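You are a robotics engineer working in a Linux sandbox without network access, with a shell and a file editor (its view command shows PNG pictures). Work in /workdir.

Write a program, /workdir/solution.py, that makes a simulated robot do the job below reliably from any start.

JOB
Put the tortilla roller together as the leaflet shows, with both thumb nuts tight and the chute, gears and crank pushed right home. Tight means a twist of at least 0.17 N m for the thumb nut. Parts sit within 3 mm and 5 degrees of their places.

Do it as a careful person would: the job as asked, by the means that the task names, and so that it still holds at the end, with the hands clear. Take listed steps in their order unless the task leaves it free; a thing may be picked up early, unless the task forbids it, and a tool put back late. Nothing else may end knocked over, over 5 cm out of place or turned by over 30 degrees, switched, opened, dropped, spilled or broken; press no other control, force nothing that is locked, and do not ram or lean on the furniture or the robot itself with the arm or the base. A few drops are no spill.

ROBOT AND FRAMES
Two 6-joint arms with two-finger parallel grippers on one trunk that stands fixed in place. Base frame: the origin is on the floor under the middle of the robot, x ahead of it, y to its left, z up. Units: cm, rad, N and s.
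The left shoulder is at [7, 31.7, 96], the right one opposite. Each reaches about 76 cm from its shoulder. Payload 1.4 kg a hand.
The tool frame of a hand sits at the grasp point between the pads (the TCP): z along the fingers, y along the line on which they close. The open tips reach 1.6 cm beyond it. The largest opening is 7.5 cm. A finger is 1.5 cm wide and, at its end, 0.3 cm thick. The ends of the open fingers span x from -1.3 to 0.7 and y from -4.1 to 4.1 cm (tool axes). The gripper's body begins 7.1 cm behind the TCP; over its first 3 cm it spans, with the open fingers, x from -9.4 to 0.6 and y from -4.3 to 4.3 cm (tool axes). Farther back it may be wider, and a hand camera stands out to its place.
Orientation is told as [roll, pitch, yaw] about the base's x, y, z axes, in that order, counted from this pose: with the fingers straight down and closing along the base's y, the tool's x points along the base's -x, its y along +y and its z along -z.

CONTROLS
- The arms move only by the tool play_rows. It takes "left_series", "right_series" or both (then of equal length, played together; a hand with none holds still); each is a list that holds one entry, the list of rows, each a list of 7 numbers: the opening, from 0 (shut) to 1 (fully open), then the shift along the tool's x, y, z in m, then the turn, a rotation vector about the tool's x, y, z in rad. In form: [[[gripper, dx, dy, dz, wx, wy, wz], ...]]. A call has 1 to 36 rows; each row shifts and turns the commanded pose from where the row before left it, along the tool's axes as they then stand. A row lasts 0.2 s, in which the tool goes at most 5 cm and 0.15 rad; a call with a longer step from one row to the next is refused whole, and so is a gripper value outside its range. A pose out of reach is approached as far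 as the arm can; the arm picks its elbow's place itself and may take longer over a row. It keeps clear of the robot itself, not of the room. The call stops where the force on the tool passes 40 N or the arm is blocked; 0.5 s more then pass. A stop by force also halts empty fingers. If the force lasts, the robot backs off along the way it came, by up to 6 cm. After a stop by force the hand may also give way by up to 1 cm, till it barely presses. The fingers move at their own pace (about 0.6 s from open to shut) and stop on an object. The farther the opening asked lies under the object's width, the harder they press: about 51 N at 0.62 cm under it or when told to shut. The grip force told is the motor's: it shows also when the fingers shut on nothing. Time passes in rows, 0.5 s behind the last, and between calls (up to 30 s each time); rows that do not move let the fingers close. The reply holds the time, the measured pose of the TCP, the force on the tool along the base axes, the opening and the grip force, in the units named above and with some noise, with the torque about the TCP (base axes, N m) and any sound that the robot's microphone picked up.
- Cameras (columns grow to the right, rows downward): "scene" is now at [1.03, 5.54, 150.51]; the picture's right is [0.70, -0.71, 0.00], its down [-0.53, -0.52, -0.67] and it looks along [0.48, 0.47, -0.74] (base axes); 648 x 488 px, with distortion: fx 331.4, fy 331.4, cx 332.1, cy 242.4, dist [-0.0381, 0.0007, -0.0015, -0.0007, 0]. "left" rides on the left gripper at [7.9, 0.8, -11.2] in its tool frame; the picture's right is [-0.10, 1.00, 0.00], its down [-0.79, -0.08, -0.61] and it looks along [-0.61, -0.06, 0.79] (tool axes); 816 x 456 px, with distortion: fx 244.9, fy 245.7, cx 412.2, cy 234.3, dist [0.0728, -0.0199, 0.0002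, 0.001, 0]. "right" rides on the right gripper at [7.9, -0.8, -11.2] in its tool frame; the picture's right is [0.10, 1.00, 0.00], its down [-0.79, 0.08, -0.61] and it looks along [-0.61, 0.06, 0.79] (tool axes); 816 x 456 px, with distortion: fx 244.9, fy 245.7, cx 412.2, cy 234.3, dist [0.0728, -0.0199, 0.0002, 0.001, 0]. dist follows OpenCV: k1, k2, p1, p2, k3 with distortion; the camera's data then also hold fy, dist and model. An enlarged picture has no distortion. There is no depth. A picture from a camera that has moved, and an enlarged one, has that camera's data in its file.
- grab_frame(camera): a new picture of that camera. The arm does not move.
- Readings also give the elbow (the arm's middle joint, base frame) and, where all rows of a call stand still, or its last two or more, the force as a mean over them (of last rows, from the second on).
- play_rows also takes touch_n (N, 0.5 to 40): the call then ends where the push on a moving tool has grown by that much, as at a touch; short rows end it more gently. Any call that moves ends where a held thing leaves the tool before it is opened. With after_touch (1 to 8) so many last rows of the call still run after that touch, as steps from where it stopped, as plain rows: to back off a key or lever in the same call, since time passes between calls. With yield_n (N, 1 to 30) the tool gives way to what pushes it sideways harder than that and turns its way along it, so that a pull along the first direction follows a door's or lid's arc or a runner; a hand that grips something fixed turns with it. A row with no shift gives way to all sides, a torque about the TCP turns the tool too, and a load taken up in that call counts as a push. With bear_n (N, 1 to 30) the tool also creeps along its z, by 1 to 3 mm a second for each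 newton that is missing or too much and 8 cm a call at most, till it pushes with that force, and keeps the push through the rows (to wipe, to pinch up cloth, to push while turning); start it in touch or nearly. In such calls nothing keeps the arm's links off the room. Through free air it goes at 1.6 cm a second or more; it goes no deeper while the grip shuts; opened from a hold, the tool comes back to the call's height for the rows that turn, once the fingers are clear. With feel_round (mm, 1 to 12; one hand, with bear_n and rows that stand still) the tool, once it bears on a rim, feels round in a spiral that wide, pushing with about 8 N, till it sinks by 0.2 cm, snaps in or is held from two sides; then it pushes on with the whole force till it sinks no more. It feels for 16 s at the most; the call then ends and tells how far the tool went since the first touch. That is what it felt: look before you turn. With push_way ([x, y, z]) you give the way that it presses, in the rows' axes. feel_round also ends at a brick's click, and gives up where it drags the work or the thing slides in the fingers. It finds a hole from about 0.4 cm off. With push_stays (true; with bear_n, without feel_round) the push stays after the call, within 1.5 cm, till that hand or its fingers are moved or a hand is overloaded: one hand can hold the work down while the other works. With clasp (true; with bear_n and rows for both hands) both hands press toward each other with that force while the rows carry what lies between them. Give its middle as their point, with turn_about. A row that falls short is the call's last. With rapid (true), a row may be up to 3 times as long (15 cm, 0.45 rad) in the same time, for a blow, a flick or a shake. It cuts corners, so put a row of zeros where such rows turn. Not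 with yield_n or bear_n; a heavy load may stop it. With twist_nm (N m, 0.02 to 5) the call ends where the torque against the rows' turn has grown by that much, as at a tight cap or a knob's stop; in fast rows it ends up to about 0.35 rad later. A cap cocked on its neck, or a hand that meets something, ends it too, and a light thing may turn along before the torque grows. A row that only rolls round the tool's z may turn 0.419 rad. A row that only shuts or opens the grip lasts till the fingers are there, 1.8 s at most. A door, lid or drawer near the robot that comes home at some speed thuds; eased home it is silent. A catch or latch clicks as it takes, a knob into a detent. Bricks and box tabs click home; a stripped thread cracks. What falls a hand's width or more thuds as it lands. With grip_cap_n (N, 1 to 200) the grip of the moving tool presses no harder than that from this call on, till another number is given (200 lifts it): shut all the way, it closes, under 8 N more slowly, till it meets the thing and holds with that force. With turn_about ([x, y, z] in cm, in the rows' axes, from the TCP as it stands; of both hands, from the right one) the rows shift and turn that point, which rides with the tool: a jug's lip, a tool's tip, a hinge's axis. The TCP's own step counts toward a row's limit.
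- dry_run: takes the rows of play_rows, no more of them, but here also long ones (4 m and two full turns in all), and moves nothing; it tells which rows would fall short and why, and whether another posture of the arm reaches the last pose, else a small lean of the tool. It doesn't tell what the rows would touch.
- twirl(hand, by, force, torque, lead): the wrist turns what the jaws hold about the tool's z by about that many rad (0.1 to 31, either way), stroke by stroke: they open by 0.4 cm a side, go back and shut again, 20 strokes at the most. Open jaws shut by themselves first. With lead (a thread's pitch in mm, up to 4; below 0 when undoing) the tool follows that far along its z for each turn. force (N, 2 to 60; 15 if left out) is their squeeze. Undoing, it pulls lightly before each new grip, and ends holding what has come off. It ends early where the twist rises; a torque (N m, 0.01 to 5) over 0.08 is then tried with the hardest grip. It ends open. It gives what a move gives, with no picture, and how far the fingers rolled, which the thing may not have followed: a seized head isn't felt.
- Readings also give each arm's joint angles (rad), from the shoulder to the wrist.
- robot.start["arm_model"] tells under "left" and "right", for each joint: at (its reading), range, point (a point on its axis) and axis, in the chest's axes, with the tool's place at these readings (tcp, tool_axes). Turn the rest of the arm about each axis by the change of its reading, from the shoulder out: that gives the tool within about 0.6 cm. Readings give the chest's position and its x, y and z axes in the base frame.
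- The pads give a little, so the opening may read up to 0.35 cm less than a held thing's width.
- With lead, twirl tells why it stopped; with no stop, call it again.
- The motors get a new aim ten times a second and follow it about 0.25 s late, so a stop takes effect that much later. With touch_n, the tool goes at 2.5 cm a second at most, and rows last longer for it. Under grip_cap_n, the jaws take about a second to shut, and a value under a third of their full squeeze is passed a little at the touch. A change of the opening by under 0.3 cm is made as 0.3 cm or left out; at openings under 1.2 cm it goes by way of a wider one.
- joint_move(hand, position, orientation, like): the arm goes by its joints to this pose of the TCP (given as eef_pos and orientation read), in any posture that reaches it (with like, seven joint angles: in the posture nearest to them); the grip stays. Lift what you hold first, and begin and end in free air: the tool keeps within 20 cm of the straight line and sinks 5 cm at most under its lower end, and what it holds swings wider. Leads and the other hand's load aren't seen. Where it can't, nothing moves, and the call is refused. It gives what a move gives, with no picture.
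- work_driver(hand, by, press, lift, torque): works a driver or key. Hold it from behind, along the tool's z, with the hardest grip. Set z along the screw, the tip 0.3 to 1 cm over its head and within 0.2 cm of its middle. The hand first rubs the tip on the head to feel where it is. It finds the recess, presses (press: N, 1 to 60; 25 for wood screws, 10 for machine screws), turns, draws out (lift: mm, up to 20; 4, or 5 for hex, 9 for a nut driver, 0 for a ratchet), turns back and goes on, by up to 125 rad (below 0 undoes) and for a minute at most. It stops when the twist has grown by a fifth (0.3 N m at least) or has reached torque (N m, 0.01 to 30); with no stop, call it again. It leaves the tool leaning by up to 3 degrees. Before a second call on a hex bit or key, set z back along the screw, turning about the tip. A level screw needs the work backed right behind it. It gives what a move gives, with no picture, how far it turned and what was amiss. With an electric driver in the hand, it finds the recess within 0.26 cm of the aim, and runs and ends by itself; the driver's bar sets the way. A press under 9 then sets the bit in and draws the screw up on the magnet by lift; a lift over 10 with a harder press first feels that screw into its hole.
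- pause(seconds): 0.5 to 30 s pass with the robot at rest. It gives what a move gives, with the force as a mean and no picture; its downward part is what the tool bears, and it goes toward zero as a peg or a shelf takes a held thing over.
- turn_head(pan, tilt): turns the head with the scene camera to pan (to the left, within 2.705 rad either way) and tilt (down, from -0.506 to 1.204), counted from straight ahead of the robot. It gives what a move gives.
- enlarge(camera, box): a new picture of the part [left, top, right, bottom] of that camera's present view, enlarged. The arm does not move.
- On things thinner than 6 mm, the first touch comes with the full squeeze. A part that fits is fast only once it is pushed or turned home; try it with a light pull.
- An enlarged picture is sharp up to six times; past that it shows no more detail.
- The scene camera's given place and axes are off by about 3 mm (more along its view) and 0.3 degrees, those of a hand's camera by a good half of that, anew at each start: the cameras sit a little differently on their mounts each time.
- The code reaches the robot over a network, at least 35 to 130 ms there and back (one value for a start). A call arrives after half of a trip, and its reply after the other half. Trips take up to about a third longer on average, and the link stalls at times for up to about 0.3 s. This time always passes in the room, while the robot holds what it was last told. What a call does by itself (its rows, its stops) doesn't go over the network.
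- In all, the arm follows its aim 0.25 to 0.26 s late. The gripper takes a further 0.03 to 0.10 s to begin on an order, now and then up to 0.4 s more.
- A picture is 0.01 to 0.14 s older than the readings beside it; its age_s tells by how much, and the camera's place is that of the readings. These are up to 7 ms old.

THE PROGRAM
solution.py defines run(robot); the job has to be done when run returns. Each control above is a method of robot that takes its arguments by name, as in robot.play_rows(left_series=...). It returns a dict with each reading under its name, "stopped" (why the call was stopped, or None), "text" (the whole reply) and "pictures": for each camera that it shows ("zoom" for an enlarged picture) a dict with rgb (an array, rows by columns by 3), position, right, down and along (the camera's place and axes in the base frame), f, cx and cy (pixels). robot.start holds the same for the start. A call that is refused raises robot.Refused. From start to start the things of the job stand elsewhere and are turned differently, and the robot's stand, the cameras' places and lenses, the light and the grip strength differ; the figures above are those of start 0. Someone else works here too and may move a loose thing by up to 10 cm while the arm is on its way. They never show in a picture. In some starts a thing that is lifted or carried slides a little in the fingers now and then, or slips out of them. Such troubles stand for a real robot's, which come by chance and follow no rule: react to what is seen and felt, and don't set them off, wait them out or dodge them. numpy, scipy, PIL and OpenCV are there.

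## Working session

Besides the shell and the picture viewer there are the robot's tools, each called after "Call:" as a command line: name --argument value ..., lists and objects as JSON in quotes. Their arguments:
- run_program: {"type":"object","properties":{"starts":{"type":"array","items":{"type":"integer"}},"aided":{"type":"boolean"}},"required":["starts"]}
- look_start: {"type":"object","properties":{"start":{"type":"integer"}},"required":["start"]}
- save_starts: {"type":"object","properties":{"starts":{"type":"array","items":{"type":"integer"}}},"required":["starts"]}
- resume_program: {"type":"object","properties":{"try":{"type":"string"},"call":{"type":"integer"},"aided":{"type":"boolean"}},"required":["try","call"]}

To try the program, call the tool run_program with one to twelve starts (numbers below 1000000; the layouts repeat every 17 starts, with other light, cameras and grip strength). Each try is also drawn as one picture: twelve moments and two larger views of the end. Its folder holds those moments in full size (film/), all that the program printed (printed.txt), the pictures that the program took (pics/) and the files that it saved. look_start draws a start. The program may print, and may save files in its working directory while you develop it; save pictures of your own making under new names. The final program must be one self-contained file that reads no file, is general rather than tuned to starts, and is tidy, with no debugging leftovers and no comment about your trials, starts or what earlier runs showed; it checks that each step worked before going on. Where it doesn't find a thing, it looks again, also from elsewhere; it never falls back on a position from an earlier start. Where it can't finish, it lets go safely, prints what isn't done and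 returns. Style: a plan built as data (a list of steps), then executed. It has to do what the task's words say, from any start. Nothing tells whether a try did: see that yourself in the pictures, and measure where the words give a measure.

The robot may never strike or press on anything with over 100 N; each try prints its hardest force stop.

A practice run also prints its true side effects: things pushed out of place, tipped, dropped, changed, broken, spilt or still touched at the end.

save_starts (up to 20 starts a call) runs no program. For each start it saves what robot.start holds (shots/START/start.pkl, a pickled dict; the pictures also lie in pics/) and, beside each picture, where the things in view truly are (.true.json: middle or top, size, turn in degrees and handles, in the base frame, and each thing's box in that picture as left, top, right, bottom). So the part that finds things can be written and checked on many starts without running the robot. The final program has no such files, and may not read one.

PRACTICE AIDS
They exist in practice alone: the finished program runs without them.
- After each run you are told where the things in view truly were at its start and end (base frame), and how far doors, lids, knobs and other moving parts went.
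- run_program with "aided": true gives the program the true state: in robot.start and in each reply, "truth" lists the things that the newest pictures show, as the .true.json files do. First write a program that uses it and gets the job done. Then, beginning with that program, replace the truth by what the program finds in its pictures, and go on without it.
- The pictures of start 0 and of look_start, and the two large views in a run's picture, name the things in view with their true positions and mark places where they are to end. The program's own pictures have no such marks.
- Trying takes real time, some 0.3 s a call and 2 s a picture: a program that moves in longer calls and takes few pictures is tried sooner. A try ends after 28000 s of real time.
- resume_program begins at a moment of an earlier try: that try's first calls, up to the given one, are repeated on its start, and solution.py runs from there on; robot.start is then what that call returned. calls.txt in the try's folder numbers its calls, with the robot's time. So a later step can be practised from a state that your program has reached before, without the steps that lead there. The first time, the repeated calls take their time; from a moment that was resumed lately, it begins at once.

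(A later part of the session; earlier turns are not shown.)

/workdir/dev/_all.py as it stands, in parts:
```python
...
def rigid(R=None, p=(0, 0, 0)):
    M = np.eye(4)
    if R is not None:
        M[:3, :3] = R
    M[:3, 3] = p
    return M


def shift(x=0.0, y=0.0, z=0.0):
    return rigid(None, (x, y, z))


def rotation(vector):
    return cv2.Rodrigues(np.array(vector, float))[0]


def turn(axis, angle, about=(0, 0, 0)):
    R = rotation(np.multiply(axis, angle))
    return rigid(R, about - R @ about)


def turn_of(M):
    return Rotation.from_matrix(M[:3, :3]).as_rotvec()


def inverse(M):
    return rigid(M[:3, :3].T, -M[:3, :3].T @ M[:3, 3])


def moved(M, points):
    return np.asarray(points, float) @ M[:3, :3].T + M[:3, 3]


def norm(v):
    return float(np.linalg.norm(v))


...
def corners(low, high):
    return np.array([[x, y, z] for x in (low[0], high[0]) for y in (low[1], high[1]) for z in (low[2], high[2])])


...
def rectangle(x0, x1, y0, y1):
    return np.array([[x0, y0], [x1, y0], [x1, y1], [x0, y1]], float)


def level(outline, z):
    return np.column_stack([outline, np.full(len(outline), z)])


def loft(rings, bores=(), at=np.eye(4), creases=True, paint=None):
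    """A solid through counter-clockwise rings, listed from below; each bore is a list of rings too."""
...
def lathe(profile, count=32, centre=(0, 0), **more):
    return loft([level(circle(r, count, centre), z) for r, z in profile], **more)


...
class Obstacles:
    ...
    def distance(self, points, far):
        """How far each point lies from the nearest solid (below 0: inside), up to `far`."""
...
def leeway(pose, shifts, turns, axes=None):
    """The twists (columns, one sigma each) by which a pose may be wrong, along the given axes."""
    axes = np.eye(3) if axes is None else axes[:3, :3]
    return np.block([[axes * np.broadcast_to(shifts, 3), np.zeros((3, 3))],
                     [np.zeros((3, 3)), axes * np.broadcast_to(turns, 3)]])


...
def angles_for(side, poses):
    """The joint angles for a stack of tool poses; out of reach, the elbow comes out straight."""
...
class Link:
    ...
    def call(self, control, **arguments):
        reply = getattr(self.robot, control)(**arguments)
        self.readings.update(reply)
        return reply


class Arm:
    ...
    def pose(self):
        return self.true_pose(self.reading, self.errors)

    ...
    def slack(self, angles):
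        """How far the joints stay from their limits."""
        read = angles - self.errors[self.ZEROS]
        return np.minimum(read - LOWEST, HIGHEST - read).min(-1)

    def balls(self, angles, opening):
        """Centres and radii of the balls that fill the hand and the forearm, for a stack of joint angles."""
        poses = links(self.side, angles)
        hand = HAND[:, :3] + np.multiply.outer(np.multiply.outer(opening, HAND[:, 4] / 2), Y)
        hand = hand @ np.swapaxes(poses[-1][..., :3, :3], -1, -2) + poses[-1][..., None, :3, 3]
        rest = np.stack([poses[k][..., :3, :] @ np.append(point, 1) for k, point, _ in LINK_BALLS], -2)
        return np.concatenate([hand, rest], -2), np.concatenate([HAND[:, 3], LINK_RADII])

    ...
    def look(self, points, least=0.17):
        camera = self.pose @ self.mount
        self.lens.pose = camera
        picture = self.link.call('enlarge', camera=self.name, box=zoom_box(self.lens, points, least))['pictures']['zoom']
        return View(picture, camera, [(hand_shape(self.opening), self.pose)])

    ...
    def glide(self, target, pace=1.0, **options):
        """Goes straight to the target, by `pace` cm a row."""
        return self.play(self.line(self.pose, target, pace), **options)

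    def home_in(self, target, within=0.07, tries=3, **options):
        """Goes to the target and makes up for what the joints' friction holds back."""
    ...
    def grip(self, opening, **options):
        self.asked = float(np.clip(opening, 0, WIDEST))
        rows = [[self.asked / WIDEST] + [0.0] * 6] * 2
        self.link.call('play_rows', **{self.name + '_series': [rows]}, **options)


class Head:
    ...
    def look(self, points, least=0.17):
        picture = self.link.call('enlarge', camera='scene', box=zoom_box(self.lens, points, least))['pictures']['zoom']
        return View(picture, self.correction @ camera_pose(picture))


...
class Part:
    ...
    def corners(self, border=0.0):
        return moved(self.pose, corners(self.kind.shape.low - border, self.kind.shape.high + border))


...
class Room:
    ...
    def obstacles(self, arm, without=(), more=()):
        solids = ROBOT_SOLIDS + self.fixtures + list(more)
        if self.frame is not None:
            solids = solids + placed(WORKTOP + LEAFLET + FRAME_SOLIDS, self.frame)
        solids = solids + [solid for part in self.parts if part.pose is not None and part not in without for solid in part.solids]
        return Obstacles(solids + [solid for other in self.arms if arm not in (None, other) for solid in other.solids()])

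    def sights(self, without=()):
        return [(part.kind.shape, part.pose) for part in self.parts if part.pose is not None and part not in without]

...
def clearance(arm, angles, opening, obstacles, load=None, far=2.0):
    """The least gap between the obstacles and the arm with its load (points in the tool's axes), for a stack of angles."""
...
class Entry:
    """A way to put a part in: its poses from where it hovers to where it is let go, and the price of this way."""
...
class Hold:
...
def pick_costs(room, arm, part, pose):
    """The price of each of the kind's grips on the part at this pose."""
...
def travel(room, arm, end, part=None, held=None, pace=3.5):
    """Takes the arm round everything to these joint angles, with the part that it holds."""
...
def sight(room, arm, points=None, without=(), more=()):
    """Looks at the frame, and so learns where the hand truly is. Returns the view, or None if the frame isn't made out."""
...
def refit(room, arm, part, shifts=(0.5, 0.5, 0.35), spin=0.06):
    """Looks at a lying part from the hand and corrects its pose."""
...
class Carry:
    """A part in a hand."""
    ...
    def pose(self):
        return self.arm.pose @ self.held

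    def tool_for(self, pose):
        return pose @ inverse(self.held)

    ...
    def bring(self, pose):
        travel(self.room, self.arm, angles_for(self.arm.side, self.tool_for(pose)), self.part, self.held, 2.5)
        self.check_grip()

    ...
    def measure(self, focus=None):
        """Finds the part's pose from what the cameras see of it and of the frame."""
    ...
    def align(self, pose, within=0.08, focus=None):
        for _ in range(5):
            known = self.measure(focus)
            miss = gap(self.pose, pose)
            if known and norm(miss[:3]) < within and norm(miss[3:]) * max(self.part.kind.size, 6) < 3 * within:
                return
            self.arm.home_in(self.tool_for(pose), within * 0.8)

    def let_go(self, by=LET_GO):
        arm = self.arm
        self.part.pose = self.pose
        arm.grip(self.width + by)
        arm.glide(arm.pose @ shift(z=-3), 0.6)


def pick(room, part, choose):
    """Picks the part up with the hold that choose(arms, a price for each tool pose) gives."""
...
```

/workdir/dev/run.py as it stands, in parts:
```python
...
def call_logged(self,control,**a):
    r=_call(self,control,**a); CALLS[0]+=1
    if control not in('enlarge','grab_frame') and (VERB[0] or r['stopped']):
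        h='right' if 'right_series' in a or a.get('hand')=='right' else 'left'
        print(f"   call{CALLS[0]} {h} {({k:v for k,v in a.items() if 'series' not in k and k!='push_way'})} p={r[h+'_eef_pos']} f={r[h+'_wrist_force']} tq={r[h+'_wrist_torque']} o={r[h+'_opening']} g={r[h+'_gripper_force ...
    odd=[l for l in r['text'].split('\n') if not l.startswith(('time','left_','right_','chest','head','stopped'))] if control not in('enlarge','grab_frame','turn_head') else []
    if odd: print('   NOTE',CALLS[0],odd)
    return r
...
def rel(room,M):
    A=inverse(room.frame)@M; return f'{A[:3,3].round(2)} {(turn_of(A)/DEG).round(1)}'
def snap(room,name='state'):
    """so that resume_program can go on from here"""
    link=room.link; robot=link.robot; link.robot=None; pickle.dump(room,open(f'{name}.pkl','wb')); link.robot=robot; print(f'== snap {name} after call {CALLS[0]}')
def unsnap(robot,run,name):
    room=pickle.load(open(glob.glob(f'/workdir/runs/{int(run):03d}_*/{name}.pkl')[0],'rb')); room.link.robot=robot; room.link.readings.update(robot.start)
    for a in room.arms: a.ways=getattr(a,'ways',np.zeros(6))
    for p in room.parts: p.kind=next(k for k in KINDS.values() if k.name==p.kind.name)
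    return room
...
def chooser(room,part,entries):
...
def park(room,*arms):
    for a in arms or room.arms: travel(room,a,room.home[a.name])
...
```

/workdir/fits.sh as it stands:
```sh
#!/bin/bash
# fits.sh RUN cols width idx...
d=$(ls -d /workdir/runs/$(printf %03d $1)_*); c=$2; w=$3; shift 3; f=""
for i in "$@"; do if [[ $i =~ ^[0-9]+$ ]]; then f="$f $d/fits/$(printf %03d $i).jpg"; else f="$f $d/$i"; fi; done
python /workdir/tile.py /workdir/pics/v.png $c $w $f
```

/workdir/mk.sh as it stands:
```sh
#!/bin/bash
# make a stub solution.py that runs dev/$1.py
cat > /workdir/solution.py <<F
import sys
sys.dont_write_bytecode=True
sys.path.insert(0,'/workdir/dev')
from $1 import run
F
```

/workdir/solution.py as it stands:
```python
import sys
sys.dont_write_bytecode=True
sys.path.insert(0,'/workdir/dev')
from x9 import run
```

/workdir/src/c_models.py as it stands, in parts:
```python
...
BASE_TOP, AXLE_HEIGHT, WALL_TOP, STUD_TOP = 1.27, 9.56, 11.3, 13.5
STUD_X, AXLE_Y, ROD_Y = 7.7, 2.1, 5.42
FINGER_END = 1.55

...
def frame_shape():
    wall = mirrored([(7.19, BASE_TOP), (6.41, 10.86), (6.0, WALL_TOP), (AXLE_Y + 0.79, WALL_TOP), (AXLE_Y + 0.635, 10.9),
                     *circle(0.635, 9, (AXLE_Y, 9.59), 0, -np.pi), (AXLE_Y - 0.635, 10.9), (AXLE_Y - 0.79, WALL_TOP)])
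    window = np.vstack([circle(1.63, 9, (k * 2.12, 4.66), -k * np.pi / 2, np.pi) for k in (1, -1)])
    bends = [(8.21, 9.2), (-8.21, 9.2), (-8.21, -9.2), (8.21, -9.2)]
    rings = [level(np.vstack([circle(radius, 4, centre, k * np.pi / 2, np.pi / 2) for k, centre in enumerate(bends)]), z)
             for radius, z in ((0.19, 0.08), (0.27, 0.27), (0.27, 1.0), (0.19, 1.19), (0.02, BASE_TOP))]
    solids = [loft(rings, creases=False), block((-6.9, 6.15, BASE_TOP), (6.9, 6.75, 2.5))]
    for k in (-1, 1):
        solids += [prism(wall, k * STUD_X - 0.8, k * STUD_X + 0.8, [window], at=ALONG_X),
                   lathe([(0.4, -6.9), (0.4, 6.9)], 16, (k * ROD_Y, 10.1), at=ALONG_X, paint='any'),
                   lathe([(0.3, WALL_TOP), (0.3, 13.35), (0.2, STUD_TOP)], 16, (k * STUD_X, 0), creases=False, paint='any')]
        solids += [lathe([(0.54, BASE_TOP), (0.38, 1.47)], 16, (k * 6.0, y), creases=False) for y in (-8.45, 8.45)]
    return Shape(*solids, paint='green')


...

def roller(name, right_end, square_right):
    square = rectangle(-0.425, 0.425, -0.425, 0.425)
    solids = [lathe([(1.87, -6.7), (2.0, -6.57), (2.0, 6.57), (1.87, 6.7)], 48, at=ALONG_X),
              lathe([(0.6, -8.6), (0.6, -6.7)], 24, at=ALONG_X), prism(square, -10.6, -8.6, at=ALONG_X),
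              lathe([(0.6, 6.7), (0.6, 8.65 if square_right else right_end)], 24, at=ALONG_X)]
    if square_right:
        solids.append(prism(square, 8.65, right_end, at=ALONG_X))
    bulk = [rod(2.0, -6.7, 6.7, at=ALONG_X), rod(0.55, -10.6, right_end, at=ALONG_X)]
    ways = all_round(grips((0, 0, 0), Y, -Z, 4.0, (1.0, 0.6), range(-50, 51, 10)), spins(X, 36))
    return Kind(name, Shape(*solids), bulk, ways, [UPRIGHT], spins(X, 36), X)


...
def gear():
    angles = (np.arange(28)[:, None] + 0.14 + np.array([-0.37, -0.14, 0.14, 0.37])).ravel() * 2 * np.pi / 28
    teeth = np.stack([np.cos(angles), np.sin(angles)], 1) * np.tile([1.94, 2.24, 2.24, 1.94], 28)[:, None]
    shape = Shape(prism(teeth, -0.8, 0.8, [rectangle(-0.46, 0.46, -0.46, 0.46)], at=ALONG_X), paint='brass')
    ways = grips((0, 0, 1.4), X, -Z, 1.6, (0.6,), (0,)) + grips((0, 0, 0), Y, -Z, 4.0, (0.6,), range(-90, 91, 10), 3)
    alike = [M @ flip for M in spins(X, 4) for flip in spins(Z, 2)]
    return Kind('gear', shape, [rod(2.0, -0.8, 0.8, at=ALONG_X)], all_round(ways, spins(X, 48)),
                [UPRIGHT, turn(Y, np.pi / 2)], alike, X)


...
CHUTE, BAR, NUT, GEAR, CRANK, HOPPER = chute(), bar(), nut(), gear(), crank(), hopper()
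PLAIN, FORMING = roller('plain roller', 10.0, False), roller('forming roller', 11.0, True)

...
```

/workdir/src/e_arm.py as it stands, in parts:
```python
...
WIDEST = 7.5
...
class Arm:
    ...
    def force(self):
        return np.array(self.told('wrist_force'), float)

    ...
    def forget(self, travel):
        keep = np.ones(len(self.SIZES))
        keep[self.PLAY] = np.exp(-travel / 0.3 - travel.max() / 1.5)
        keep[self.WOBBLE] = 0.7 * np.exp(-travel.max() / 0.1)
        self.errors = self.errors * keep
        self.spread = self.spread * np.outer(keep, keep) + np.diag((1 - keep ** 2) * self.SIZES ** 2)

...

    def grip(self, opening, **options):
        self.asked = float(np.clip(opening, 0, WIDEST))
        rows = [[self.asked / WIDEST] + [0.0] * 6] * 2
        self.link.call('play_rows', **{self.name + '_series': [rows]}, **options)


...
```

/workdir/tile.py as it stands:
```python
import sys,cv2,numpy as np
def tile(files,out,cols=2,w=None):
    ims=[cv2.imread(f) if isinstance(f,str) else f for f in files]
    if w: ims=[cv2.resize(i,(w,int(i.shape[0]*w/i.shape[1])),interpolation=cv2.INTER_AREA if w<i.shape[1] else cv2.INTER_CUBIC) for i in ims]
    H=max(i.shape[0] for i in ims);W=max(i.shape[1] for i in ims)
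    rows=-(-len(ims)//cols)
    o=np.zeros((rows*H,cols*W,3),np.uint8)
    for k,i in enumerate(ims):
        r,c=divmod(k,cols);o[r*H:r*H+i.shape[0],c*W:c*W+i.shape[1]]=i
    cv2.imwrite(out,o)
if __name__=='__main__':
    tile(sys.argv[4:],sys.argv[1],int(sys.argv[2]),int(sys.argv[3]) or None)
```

View /workdir/pics/v.png

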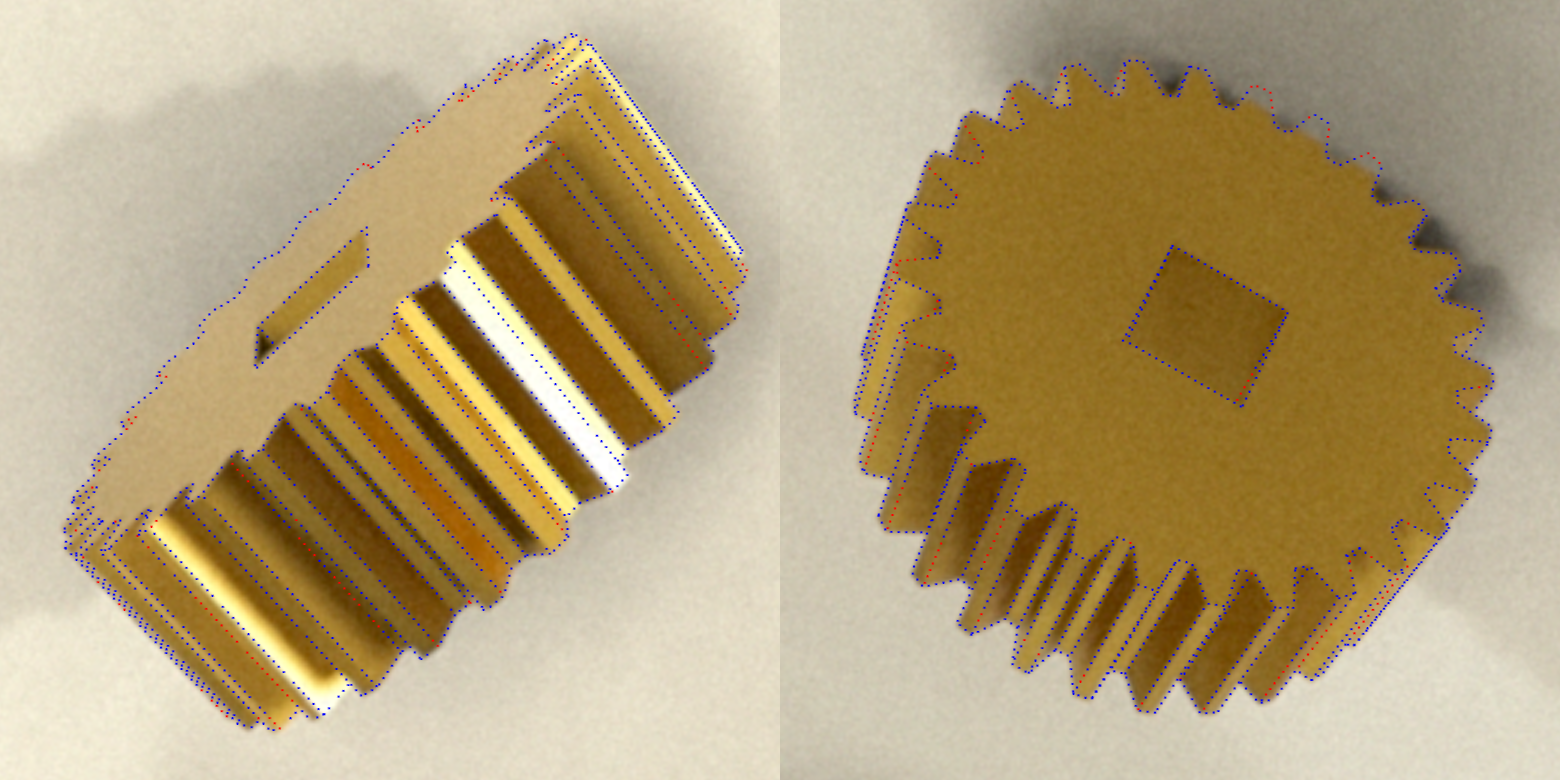

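```bash
cd /workdir; python - <<'E'
p='src/c_models.py'; s=open(p).read()
old=s[s.index("def roller("):s.index("    bulk = [rod(2.0")]
new='''def square_end(end):
    """The chamfered square at the left end of a roller."""
    rings = [level(rectangle(-half, half, -half, half), x) for half, x in ((0.295, -end), (0.425, 0.14 - end), (0.425, -8.6))]
    return [loft(rings, at=ALONG_X), lathe([(0.6, -8.6), (0.6, -6.7)], 24, at=ALONG_X)]


def roller(name, right_end, square_right):
    solids = [lathe([(1.87, -6.7), (2.0, -6.57), (2.0, 6.57), (1.87, 6.7)], 48, at=ALONG_X), *square_end(LEFT_END)]
    if square_right:
        solids += [(moved(turn(Z, np.pi), solid[0]), *solid[1:]) for solid in square_end(right_end)]
    else:
        solids.append(lathe([(0.6, 6.7), (0.6, right_end)], 24, at=ALONG_X))
'''
s=s.replace(old,new).replace("rod(0.55, -10.6, right_end","rod(0.55, -LEFT_END, right_end").replace("FINGER_END = 1.55","LEFT_END, RIGHT_END = 10.6, 11.0\nFINGER_END = 1.55").replace("roller('forming roller', 11.0, True)","roller('forming roller', RIGHT_END, True)")
s=s.replace("[1.94, 2.24, 2.24, 1.94]","[1.95, 2.24, 2.24, 1.95]").replace("rectangle(-0.46, 0.46, -0.46, 0.46)","rectangle(-0.475, 0.475, -0.475, 0.475)")
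s=s.replace("lathe([(0.3, WALL_TOP), (0.3, 13.35), (0.2, STUD_TOP)]","lathe([(0.27, WALL_TOP), (0.27, 13.35), (0.17, STUD_TOP)]")
open(p,'w').write(s)
E
cat > dev/x10.py <<'E'
from run import *
def bear(a,way,n,rows=6,**k):
    r=a.link.call('play_rows',**{a.name+'_series':[[[a.asked/WIDEST]+[0.]*6]*rows]},bear_n=n,push_way=list(map(float,way@a.pose[:3,:3])),**k); return r
def push_home(room,a,part,face,inward,force):
    F=room.frame; best=None; obs=room.obstacles(a)
    for tilt in np.arange(-70,71,5)*DEG:
      for lean in (8,16,24,32):
        z=rotation(F[:3,0]*tilt)@-Z; R=np.array([inward,np.cross(z,inward),z]).T
        T=rigid(R,face)@turn(Y,lean*DEG)@shift(-.6,0,-1.35)
        q=angles_for(a.side,np.array([shift(*inward*d)@T for d in(-1.2,-.3,1.4)])); s=a.slack(q).min()
        g=clearance(a,q,1.4,room.obstacles(a,[part,room.parts[1],room.parts[2]])).min()
        c=.12/s+.25/(g+.12)+lean/60 if s>.05 and g>.05 else 99
        if best is None or c<best[0]: best=(c,T,tilt/DEG,lean)
    print('push',best[0],best[2:]); T=best[1]; a.grip(1.4)
    travel(room,a,angles_for(a.side,shift(*inward*-1.2)@T)); sight(room,a); a.home_in(shift(*inward*-.6)@T,.1)
    for n in force:
        bear(a,inward,n,8); print(n,rel(room,a.pose@shift(.6,0,1.35)))
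    a.glide(shift(*inward*-1.5)@a.pose)
@guarded
def run(robot):
    room=unsnap(robot,18,'seen'); F=room.frame; a=room.arms[0]; g=room.parts[6]
    room.parts[1].pose=F@shift(0,2.1,9.56)@turn(X,43.5*DEG); room.parts[2].pose=F@shift(0,-2.1,9.56)@turn(X,1.5*DEG)
    R=room.parts[1].pose
    entries=[Entry([R@shift(x)@M for x in(-12.8,-11.75,-10.75)]) for M in GEAR.alike]
    c,e=pick(room,g,chooser(room,g,entries)); a=c.arm
    c.bring(e.poses[0]); c.align(e.poses[0],.15); c.align(e.poses[1],.06); print(rel(room,c.pose)); snap(room,'near'); VERB[0]=1
    bear(a,F[:3,0],6,8); print(rel(room,c.pose))
    if (inverse(F)@c.pose)[0,3]<-11.1:
        bear(a,F[:3,0],10,3,feel_round=4); print(rel(room,c.pose))
    c.measure(); print(rel(room,c.pose)); c.let_go(.5); sight(room,a); refit(room,a,g,(.1,.2,.1),.02); print(rel(room,g.pose)); snap(room,'half')
    x=(inverse(F)@g.pose)[0,3]
    push_home(room,a,g,moved(R,(x-.8,0,0)),F[:3,0],(4,8,14,20,28))
    snap(room,'gear')
E
./mk.sh x10; sed -i "s/not l.startswith(('time',/not l.startswith(('time','left joints','right joints',/" dev/run.py
```

```text
(no output)
```

Call:
resume_program --try "018_start1" --call 369 --aided true

```text
start 1: the program ran to its end; ended at 597 s after 54 calls; force stops 0; side effects: none; picture: runs/019_start1/film.png
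truly, at the start (base frame, cm): tortilla chute middle [59.4, -10.7, 76.9], turned -92.0 degrees; plain roller middle [64.6, 35.9, 76.8], turned -87.0 degrees; forming roller middle [57.4, 35.1, 76.8], turned -87.0 degrees; bearing bar middle [69.0, 6.9, 75.0], turned -161.0 degrees; bearing bar middle [36.7, 12.9, 75.0], turned -118.0 degrees; roller gear middle [47.0, 42.5, 76.8], turned -55.0 degrees; roller gear middle [36.5, 26.2, 76.0], turned -37.0 degrees; roller crank middle [38.6, -25.3, 75.1], turned -92.0 degrees; dough hopper middle [54.3, -29.0, 77.9], turned -119.0 degrees; thumb nut middle [37.8, 6.0, 74.8], turned -88.0 degrees; thumb nut middle [41.1, -8.3, 74.8], turned 109.0 degrees; drying board middle [57.2, 35.3, 74.7], turned -87.0 degrees
truly, at the end (base frame, cm): tortilla chute middle [53.4, 8.1, 78.1], turned -90.0 degrees; plain roller middle [56.6, 8.2, 83.5], turned -90.0 degrees; forming roller middle [52.4, 7.8, 83.5], turned -90.0 degrees; bearing bar middle [69.0, 6.9, 75.0], turned -161.0 degrees; bearing bar middle [54.5, 15.7, 85.2], turned -91.0 degrees; roller gear middle [44.4, 46.4, 74.8], turned -96.0 degrees; roller gear middle [56.5, 48.5, 76.0], turned 179.0 degrees; roller crank middle [38.6, -25.3, 75.1], turned -92.0 degrees; dough hopper middle [54.3, -29.0, 77.9], turned -119.0 degrees; thumb nut middle [54.5, 15.8, 87.0], turned -137.0 degrees; thumb nut middle [41.1, -8.3, 74.8], turned 109.0 degrees; drying board middle [57.3, 35.3, 74.7], turned -87.0 degrees; tortilla roller leaflet middle [85.2, 12.1, 87.3], turned -93.0 degrees
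d=[ 0.02  0.04 -0.05] [ 0.2 -0.1  0.2] 0.0s
   fit#8 frame m=0.75 n=481 d=[ 0.07  0.01 -0.  ] [ 0.3 -0.   0.1] 0.1s
   fit#9 gear m=0.67 n=337 d=[ 0.02 -0.01 -0.02] [-0.7 -0.3 -0.4] 0.0s
   fit#10 frame m=0.77 n=483 d=[ 0.06  0.06 -0.04] [0.3 0.1 0.2] 0.1s
   fit#11 gear m=0.70 n=334 d=[-0.03 -0.01  0.03] [0.3 0.5 0. ] 0.0s
   fit#12 frame m=0.75 n=489 d=[ 0.01 -0.02 -0.  ] [ 0.2 -0.  -0. ] 0.1s
   fit#13 gear m=0.71 n=347 d=[ 0.   -0.02 -0.  ] [-0.6  0.   0.2] 0.0s
   fit#14 frame m=0.77 n=483 d=[ 0.03  0.06 -0.06] [0.2 0.1 0.1] 0.0s
   fit#15 gear m=0.69 n=342 d=[-0.02  0.01  0.03] [ 0.8  0.2 -0. ] 0.0s
   fit#16 frame m=0.81 n=489 d=[-0.03 -0.13  0.06] [-0.   0.  -0.2] 0.1s
   fit#17 gear m=0.68 n=304 d=[-0.02 -0.14  0.02] [-3.5  0.2 -1.8] 0.0s
   fit#18 frame m=0.76 n=519 d=[ 0.09  0.13 -0.13] [0.4 0.1 0.2] 0.1s
   fit#19 gear m=0.69 n=236 d=[-0.01 -0.01  0.01] [ 0.7 -0.2  0.1] 0.0s
   fit#20 frame m=0.75 n=527 d=[ 0.04  0.   -0.01] [0.2 0.1 0.1] 0.1s
   fit#21 gear m=0.63 n=219 d=[-0.    0.01  0.01] [-0.1  0.1  0.4] 0.0s
   fit#22 frame m=0.76 n=520 d=[ 0.02 -0.01 -0.02] [0.2 0.1 0.1] 0.0s
   fit#23 gear m=0.65 n=236 d=[ 0.04  0.01 -0.06] [-1.  -0.1 -0.3] 0.0s
[-11.71   1.92   9.41] [  0.3 -66.5 166.9]
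== snap near after call 48
   call49 left {'bear_n': 6} p=[56.1, 18.76, 83.62] f=[-1.3, 3.9, 0.1] tq=[-0.07, -0.01, -0.01] o=3.97 g=58.0  
[-11.03   1.99   9.34] [  3.8 -66.8 166.7]
   fit#24 frame m=0.73 n=615 d=[-0.05 -0.26  0.01] [-0.2  0.1 -0.2] 0.1s
   fit#25 gear m=0.65 n=63 d=[-0.01  0.03 -0.01] [-0.4  0.3 -0.3] 0.0s
[-11.31   1.99   9.37] [  3.6 -66.4 166.8]
   call51 left {} p=[56.28, 17.78, 83.76] f=[2.3, 0.0, 0.2] tq=[0.06, -0.01, -0.04] o=4.47 g=0.1  
   call52 left {} p=[55.22, 17.59, 86.66] f=[-1.1, 1.3, -1.7] tq=[0.06, -0.04, 0.0] o=4.47 g=0.1  
   fit#26 frame m=0.80 n=611 d=[ 0.09  0.18 -0.09] [0.4 0.2 0.3] 0.1s
   fit#27 gear m=0.20 n=165 d=[-0.05 -0.43  0.04] [0.2 5.  1.5] 0.0s
Traceback (most recent call last):
  File "/workdir/dev/run.py", line 47, in run
    try: f(robot)
         ~^^^^^^^
  File "/workdir/dev/x10.py", line 30, in run
    c.measure(); print(rel(room,c.pose)); c.let_go(.5); sight(room,a); refit(room,a,g,(.1,.2,.1),.02); print(rel(room,g.pose)); snap(room,'half')
                                                                       ~~~~~^^^^^^^^^^^^^^^^^^^^^^^^^
  File "/workdir/dev/_all.py", line 1210, in refit
    raise Trouble(f'the {part.kind.name} is not where it was')
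lib.Trouble: the gear is not where it was
```

```bash
cd /workdir; cut -c1-220 runs/019_start1/printed.txt | head -30
```

```text
hold left cost=4.74 z=[-0.    0.36 -0.93] y=[-0.   -0.93 -0.36] p=[-10.6    1.76  10.45] pickz=[ 0.23  0.31 -0.92] {} 0.1s
   fit#1 gear m=0.79 n=387 d=[0.02 0.14 0.2 ] [-0.2 -0.2 -0.4] 0.1s
hold left cost=4.78 z=[-0.    0.36 -0.93] y=[-0.   -0.93 -0.36] p=[-10.6    1.76  10.45] pickz=[ 0.23  0.31 -0.92] {} 0.0s
   fit#2 gear m=0.79 n=394 d=[-0.05 -0.01 -0.07] [0.1 0.2 0. ] 0.1s
   fit#3 gear m=0.77 n=367 d=[-0.13  0.06  0.06] [-0.3  0.4  0.1] 0.1s
   fit#4 frame m=0.74 n=477 d=[ 0.2   0.06 -0.19] [ 1.  -0.   0.5] 0.1s
   fit#5 gear m=0.70 n=350 d=[ 0.   -0.07  0.07] [-0.1 -0.2 -0.1] 0.0s
   fit#6 frame m=0.78 n=481 d=[-0.02 -0.04 -0.03] [0.4 0.1 0. ] 0.0s
   fit#7 gear m=0.71 n=339 d=[ 0.02  0.04 -0.05] [ 0.2 -0.1  0.2] 0.0s
   fit#8 frame m=0.75 n=481 d=[ 0.07  0.01 -0.  ] [ 0.3 -0.   0.1] 0.1s
   fit#9 gear m=0.67 n=337 d=[ 0.02 -0.01 -0.02] [-0.7 -0.3 -0.4] 0.0s
   fit#10 frame m=0.77 n=483 d=[ 0.06  0.06 -0.04] [0.3 0.1 0.2] 0.1s
   fit#11 gear m=0.70 n=334 d=[-0.03 -0.01  0.03] [0.3 0.5 0. ] 0.0s
   fit#12 frame m=0.75 n=489 d=[ 0.01 -0.02 -0.  ] [ 0.2 -0.  -0. ] 0.1s
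   fit#13 gear m=0.71 n=347 d=[ 0.   -0.02 -0.  ] [-0.6  0.   0.2] 0.0s
   fit#14 frame m=0.77 n=483 d=[ 0.03  0.06 -0.06] [0.2 0.1 0.1] 0.0s
   fit#15 gear m=0.69 n=342 d=[-0.02  0.01  0.03] [ 0.8  0.2 -0. ] 0.0s
   fit#16 frame m=0.81 n=489 d=[-0.03 -0.13  0.06] [-0.   0.  -0.2] 0.1s
   fit#17 gear m=0.68 n=304 d=[-0.02 -0.14  0.02] [-3.5  0.2 -1.8] 0.0s
   fit#18 frame m=0.76 n=519 d=[ 0.09  0.13 -0.13] [0.4 0.1 0.2] 0.1s
   fit#19 gear m=0.69 n=236 d=[-0.01 -0.01  0.01] [ 0.7 -0.2  0.1] 0.0s
   fit#20 frame m=0.75 n=527 d=[ 0.04  0.   -0.01] [0.2 0.1 0.1] 0.1s
   fit#21 gear m=0.63 n=219 d=[-0.    0.01  0.01] [-0.1  0.1  0.4] 0.0s
   fit#22 frame m=0.76 n=520 d=[ 0.02 -0.01 -0.02] [0.2 0.1 0.1] 0.0s
   fit#23 gear m=0.65 n=236 d=[ 0.04  0.01 -0.06] [-1.  -0.1 -0.3] 0.0s
[-11.71   1.92   9.41] [  0.3 -66.5 166.9]
== snap near after call 48
   call49 left {'bear_n': 6} p=[56.1, 18.76, 83.62] f=[-1.3, 3.9, 0.1] tq=[-0.07, -0.01, -0.01] o=3.97 g=58.0  
[-11.03   1.99   9.34] [  3.8 -66.8 166.7]
   fit#24 frame m=0.73 n=615 d=[-0.05 -0.26  0.01] [-0.2  0.1 -0.2] 0.1s
```

```bash
cd /workdir; ./fits.sh 19 2 780 15 23; cd dev; cat > t11.py <<'E'
from run import *
class R: start={}
room=unsnap(R,18,'seen'); F=room.frame; a=room.arms[0]; g=room.parts[6]
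room.parts[1].pose=F@shift(0,2.1,9.56)@turn(X,43.5*DEG); room.parts[2].pose=F@shift(0,-2.1,9.56)@turn(X,1.5*DEG)
c=pick_costs(room,a,g,g.pose); face=GEAR.widths<2
print('pick face',np.sort(c[face])[:8])
obs=room.obstacles(a,[g])
for tilt in range(0,61,15):
  for sgn in (1,-1):
    z=rotation(F[:3,0]*tilt*DEG)@-Z; y=F[:3,0]*sgn
    T=rigid(np.array([np.cross(y,z),y,z]).T,moved(F,(-10.75,2.1,9.56))-z*1.4)@shift(.15,0,.6-FINGER_END)
    q=angles_for(1,T); cs,r=a.balls(q,2.3); d=obs.distance(cs,9.)-r; j=np.argmin(d)
    print(tilt,sgn,a.slack(q).round(2),d[j].round(2),j,moved(inverse(F),cs[j]),r[j])
E
python t11.py
```

```text
pick face [0.484 0.487 0.496 0.502 0.506 0.515 0.525 0.537]
0 1 -0.89 -0.41 39 [-8.925 -0.2   13.91 ] 0.5
0 -1 -0.21 -0.46 6 [-10.322  -2.161   9.822] 0.18028301886792455
15 1 -0.87 -0.36 43 [-8.925  0.395 13.606] 0.5
15 -1 0.34 -0.22 44 [-8.925  0.733 13.697] 0.5
30 1 -0.87 -0.61 47 [-8.67  -3.866 12.293] 0.6833333333333333
30 -1 0.97 -0.42 54 [-8.67  -0.633 14.16 ] 0.6833333333333333
45 1 -0.9 -1.04 57 [-8.364 -5.77  10.953] 0.9033333333333334
45 -1 1.24 -0.42 40 [-8.925  0.049 13.661] 0.5
60 1 -0.95 -1.46 71 [-8.073 -6.157 10.959] 1.1166666666666667
60 -1 0.94 -0.61 54 [-8.67  -2.567 12.177] 0.6833333333333333
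```

View /workdir/pics/v.png

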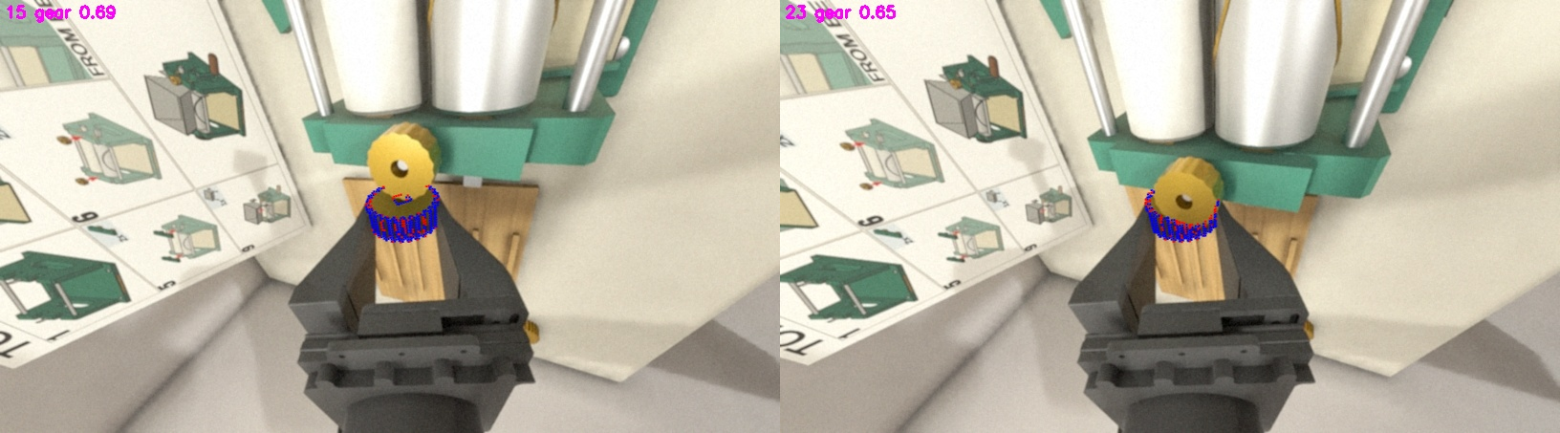

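```bash
cd /workdir; python - <<'E'
p='src/e_arm.py'; s=open(p).read()
s=s.replace('''    def grip(self, opening, **options):''','''    def bear(self, way, force, rows=6, **options):
        """Creeps along the way till the tool pushes with this force."""
        step = np.diff(angles_for(self.side, np.array([self.pose, shift(*way) @ self.pose])), axis=0)[0]
        self.forget(np.abs(step))
        self.ways, self.lag = np.tanh(step / 0.005), -self.BACKLASH * np.tanh(step[0] / 0.005)
        return self.link.call('play_rows', **{self.name + '_series': [[[self.asked / WIDEST] + [0.0] * 6] * rows]}, bear_n=force,
                              push_way=[float(v) for v in way @ self.pose[:3, :3]], **options)['stopped']

    def grip(self, opening, **options):''')
open(p,'w').write(s)
E
cat > dev/x11.py <<'E'
from x10 import *
@guarded
def run(robot):
    room=unsnap(robot,19,'near'); F=room.frame; a=room.arms[0]; g=room.parts[6]; R=room.parts[1].pose
    c=Carry(room,g,Hold(a,inverse(g.pose)@a.pose,4.0,0))
    M=min((R@M for M in GEAR.alike),key=lambda M:norm(turn_of(inverse(M)@g.pose))); at=lambda x:shift(*F[:3,0]*x)@M
    a.home_in(c.tool_for(at(-13)),.1); c.align(at(-13),.1); print(rel(room,c.pose)); VERB[0]=1
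    a.home_in(c.tool_for(at(-11.9)),.08,2,pace=.4); print(rel(room,c.pose))
    a.bear(F[:3,0],5,8); print(rel(room,c.pose))
    if (inverse(F)@c.pose)[0,3]<-10.7:
        a.bear(F[:3,0],10,3,feel_round=4); print(rel(room,c.pose))
    if (inverse(F)@c.pose)[0,3]<-10.7: return
    for n in (5,10,16,24,30):
        a.bear(F[:3,0],n,8); print(n,rel(room,c.pose))
    c.let_go(.5); a.glide(shift(*-F[:3,0]*4)@a.pose); sight(room,a); g.pose=at(-9.5); refit(room,a,g,(.1,.2,.1),.02); print(rel(room,g.pose)); snap(room,'gear')
E
./mk.sh x11
```

```text
(no output)
```

Call:
resume_program --try "019_start1" --call 417 --aided true

```text
start 1: the program ran to its end; ended at 616 s after 18 calls; force stops 0; side effects: tr keeper1 is still touched; picture: runs/020_start1/film.png
truly, at the start (base frame, cm): tortilla chute middle [59.4, -10.7, 76.9], turned -92.0 degrees; plain roller middle [64.6, 35.9, 76.8], turned -87.0 degrees; forming roller middle [57.4, 35.1, 76.8], turned -87.0 degrees; bearing bar middle [69.0, 6.9, 75.0], turned -161.0 degrees; bearing bar middle [36.7, 12.9, 75.0], turned -118.0 degrees; roller gear middle [47.0, 42.5, 76.8], turned -55.0 degrees; roller gear middle [36.5, 26.2, 76.0], turned -37.0 degrees; roller crank middle [38.6, -25.3, 75.1], turned -92.0 degrees; dough hopper middle [54.3, -29.0, 77.9], turned -119.0 degrees; thumb nut middle [37.8, 6.0, 74.8], turned -88.0 degrees; thumb nut middle [41.1, -8.3, 74.8], turned 109.0 degrees; drying board middle [57.2, 35.3, 74.7], turned -87.0 degrees
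truly, at the end (base frame, cm): tortilla chute middle [53.4, 8.1, 78.1], turned -90.0 degrees; plain roller middle [56.6, 8.3, 83.5], turned -90.0 degrees; forming roller middle [52.4, 7.8, 83.5], turned -90.0 degrees; bearing bar middle [69.0, 6.9, 75.0], turned -161.0 degrees; bearing bar middle [54.5, 15.7, 85.2], turned -90.0 degrees; roller gear middle [44.4, 46.4, 74.8], turned -96.0 degrees; roller gear middle [56.6, 18.0, 83.4], turned 90.0 degrees; roller crank middle [38.6, -25.3, 75.1], turned -92.0 degrees; dough hopper middle [54.3, -29.0, 77.9], turned -119.0 degrees; thumb nut middle [54.5, 15.8, 87.0], turned -137.0 degrees; thumb nut middle [41.1, -8.3, 74.8], turned 109.0 degrees; drying board middle [57.3, 35.3, 74.7], turned -87.0 degrees; tortilla roller leaflet middle [85.2, 12.1, 87.3], turned -93.0 degrees
   fit#1 frame m=0.76 n=607 d=[ 0.03 -0.01 -0.1 ] [0.5 0.  0.1] 0.1s
   fit#2 gear m=0.72 n=317 d=[-0.13  0.1  -0.07] [ 3.9 -1.3  0.2] 0.0s
   fit#3 frame m=0.77 n=523 d=[ 0.04  0.06 -0.05] [ 0.3 -0.1  0.2] 0.1s
   fit#4 gear m=0.69 n=333 d=[-0.06  0.03  0.02] [1.8 1.1 0.8] 0.0s
[-13.     2.09   9.58] [  -2.8   65.2 -167.7]
   call7 left {} p=[56.17, 19.5, 83.73] f=[4.2, -0.2, -2.7] tq=[0.04, -0.02, 0.01] o=3.97 g=57.9  
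[-11.89   2.06   9.52] [  -0.1   66.2 -167.2]
   call8 left {'bear_n': 5} p=[56.21, 17.29, 83.82] f=[-2.9, 0.4, -2.8] tq=[0.0, 0.03, -0.01] o=3.97 g=58.0  
[-9.65  2.11  9.6 ] [  -0.1   66.8 -166.8]
   call9 left {'bear_n': 5} p=[56.19, 16.99, 83.82] f=[1.8, 4.0, 1.6] tq=[-0.19, 0.22, -0.25] o=3.97 g=57.6  
5 [-9.36  2.1   9.58] [  3.  -66.9 166.8]
   call10 left {'bear_n': 10} p=[56.17, 16.96, 83.77] f=[-2.5, 10.7, 2.7] tq=[-0.32, 0.16, -0.47] o=3.97 g=58.1  
10 [-9.34  2.09  9.51] [  6.7 -66.3 166.2]
   call11 left {'bear_n': 16} p=[56.1, 16.83, 83.78] f=[-0.4, 15.8, 6.5] tq=[-0.8, 0.33, -0.91] o=3.97 g=57.7  
16 [-9.23  2.02  9.5 ] [  9.7 -66.  165.2]
   call12 left {'bear_n': 24} p=[56.06, 16.66, 83.85] f=[-2.6, 24.1, 6.2] tq=[-1.21, 0.11, -1.46] o=3.97 g=57.9  
24 [-9.08  1.99  9.54] [ 15.  -65.2 163. ]
   call13 left {'bear_n': 30} p=[56.02, 16.46, 83.94] f=[0.9, 29.4, 4.8] tq=[-1.46, 0.63, -1.69] o=3.97 g=58.8  
30 [-8.9   1.96  9.6 ] [ 19.3 -64.1 161.5]
   call14 left {} p=[56.25, 16.73, 84.14] f=[-0.8, 26.5, 6.9] tq=[-0.68, 0.31, -1.22] o=4.47 g=0.0  
   call15 left {} p=[55.31, 16.34, 86.28] f=[3.6, 18.8, -5.4] tq=[0.04, -0.23, -0.49] o=4.47 g=0.1  
   call16 left {} p=[55.37, 16.72, 85.96] f=[2.4, 6.1, 4.4] tq=[0.07, 0.08, -0.2] o=4.47 g=0.1  
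   fit#5 frame m=0.81 n=670 d=[-0.05 -0.46  0.02] [-0.2  0.3 -0.1] 0.1s
   fit#6 gear m=0.70 n=61 d=[-0.01  0.48 -0.01] [-0.2  5.6 -0.1] 0.1s
[-9.98  2.09  9.55] [ -0.3 -58.4 170.2]
== snap gear after call 18
```

```bash
cd /workdir; ./fits.sh 20 2 780 4 5 film/10* film/11* 2>/dev/null || true; ls runs/020_start1/film; python tile.py pics/v.png 2 780 runs/020_start1/fits/004.jpg runs/020_start1/fits/005.jpg runs/020_start1/film/1[01]*
```

```text
00_548s.png
01_548s.png
02_578s.png
03_578s.png
04_578s.png
05_578s.png
06_610s.png
07_610s.png
08_610s.png
09_610s.png
10_616s.png
11_616s.png
```

View /workdir/pics/v.png

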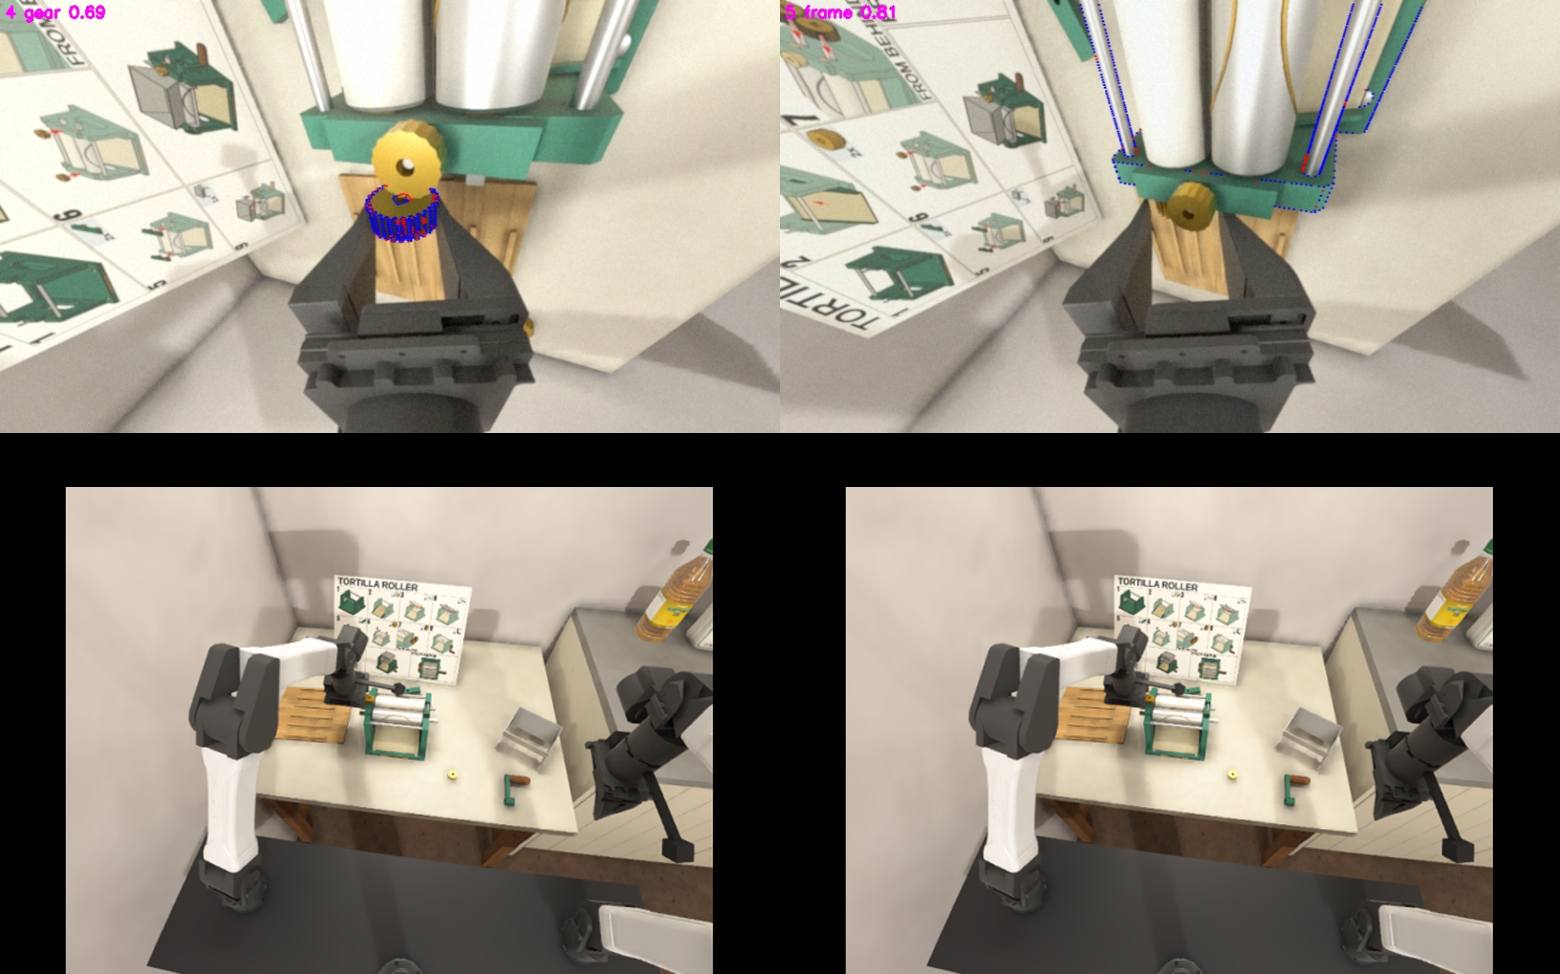

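```bash
cd /workdir; cat > dev/x12.py <<'E'
from run import *
def push_pose(room,a,part,face,inward):
    F=room.frame; best=None; obs=room.obstacles(a,[part]+[p for p in room.parts if p.kind in(PLAIN,FORMING)])
    for tilt in np.arange(-70,71,5)*DEG:
      for lean in (10,20,30,40):
        z=rotation(F[:3,0]*tilt)@-Z; R=np.array([inward,np.cross(z,inward),z]).T
        T=rigid(R,face)@turn(Y,lean*DEG)@shift(-.6,0,-1.45)
        q=angles_for(a.side,np.array([shift(*inward*d)@T for d in(-1.2,-.3,.8)])); s=a.slack(q).min()
        g=clearance(a,q,1.5,obs).min()
        c=.12/s+.25/(g+.12)+lean/100 if s>.05 and g>.05 else 99
        if best is None or c<best[0]: best=(c,T,tilt/DEG,lean,g)
    print('push',best[0],best[2:]); return best[1]
@guarded
def run(robot):
    room=unsnap(robot,20,'gear'); F=room.frame; a=room.arms[0]; g=room.parts[6]; R=room.parts[1].pose; inward=F[:3,0]; VERB[0]=1
    a.glide(shift(*-inward*3+Z*2)@a.pose); a.grip(1.5)
    def see():
        v=sight(room,a); v=a.look(g.corners(1.)); v.blocked_by+=room.sights([g])+[(FRAME,F)]
        g.pose=Fit(GEAR.shape,g.pose,[v],leeway(g.pose,(.3,.02,.02),(.03,.003,.003),g.pose)).pose; print('gear',(inverse(F)@g.pose)[:3,3])
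    T=push_pose(room,a,g,moved(R,(-10.8,0,0)),inward)
    travel(room,a,angles_for(a.side,shift(*inward*-2.2)@T)); see(); a.home_in(shift(*inward*-.6)@T,.1)
    for n in (3,6,10,16,24,32):
        a.bear(inward,n,8); print(n,(inverse(F)@a.pose@shift(.6,0,1.45))[:3,3]); see()
    a.bear(inward,1,6); a.glide(shift(*inward*-2.5)@a.pose); see()
    park(room,a); snap(room,'gear')
E
./mk.sh x12
```

```text
(no output)
```

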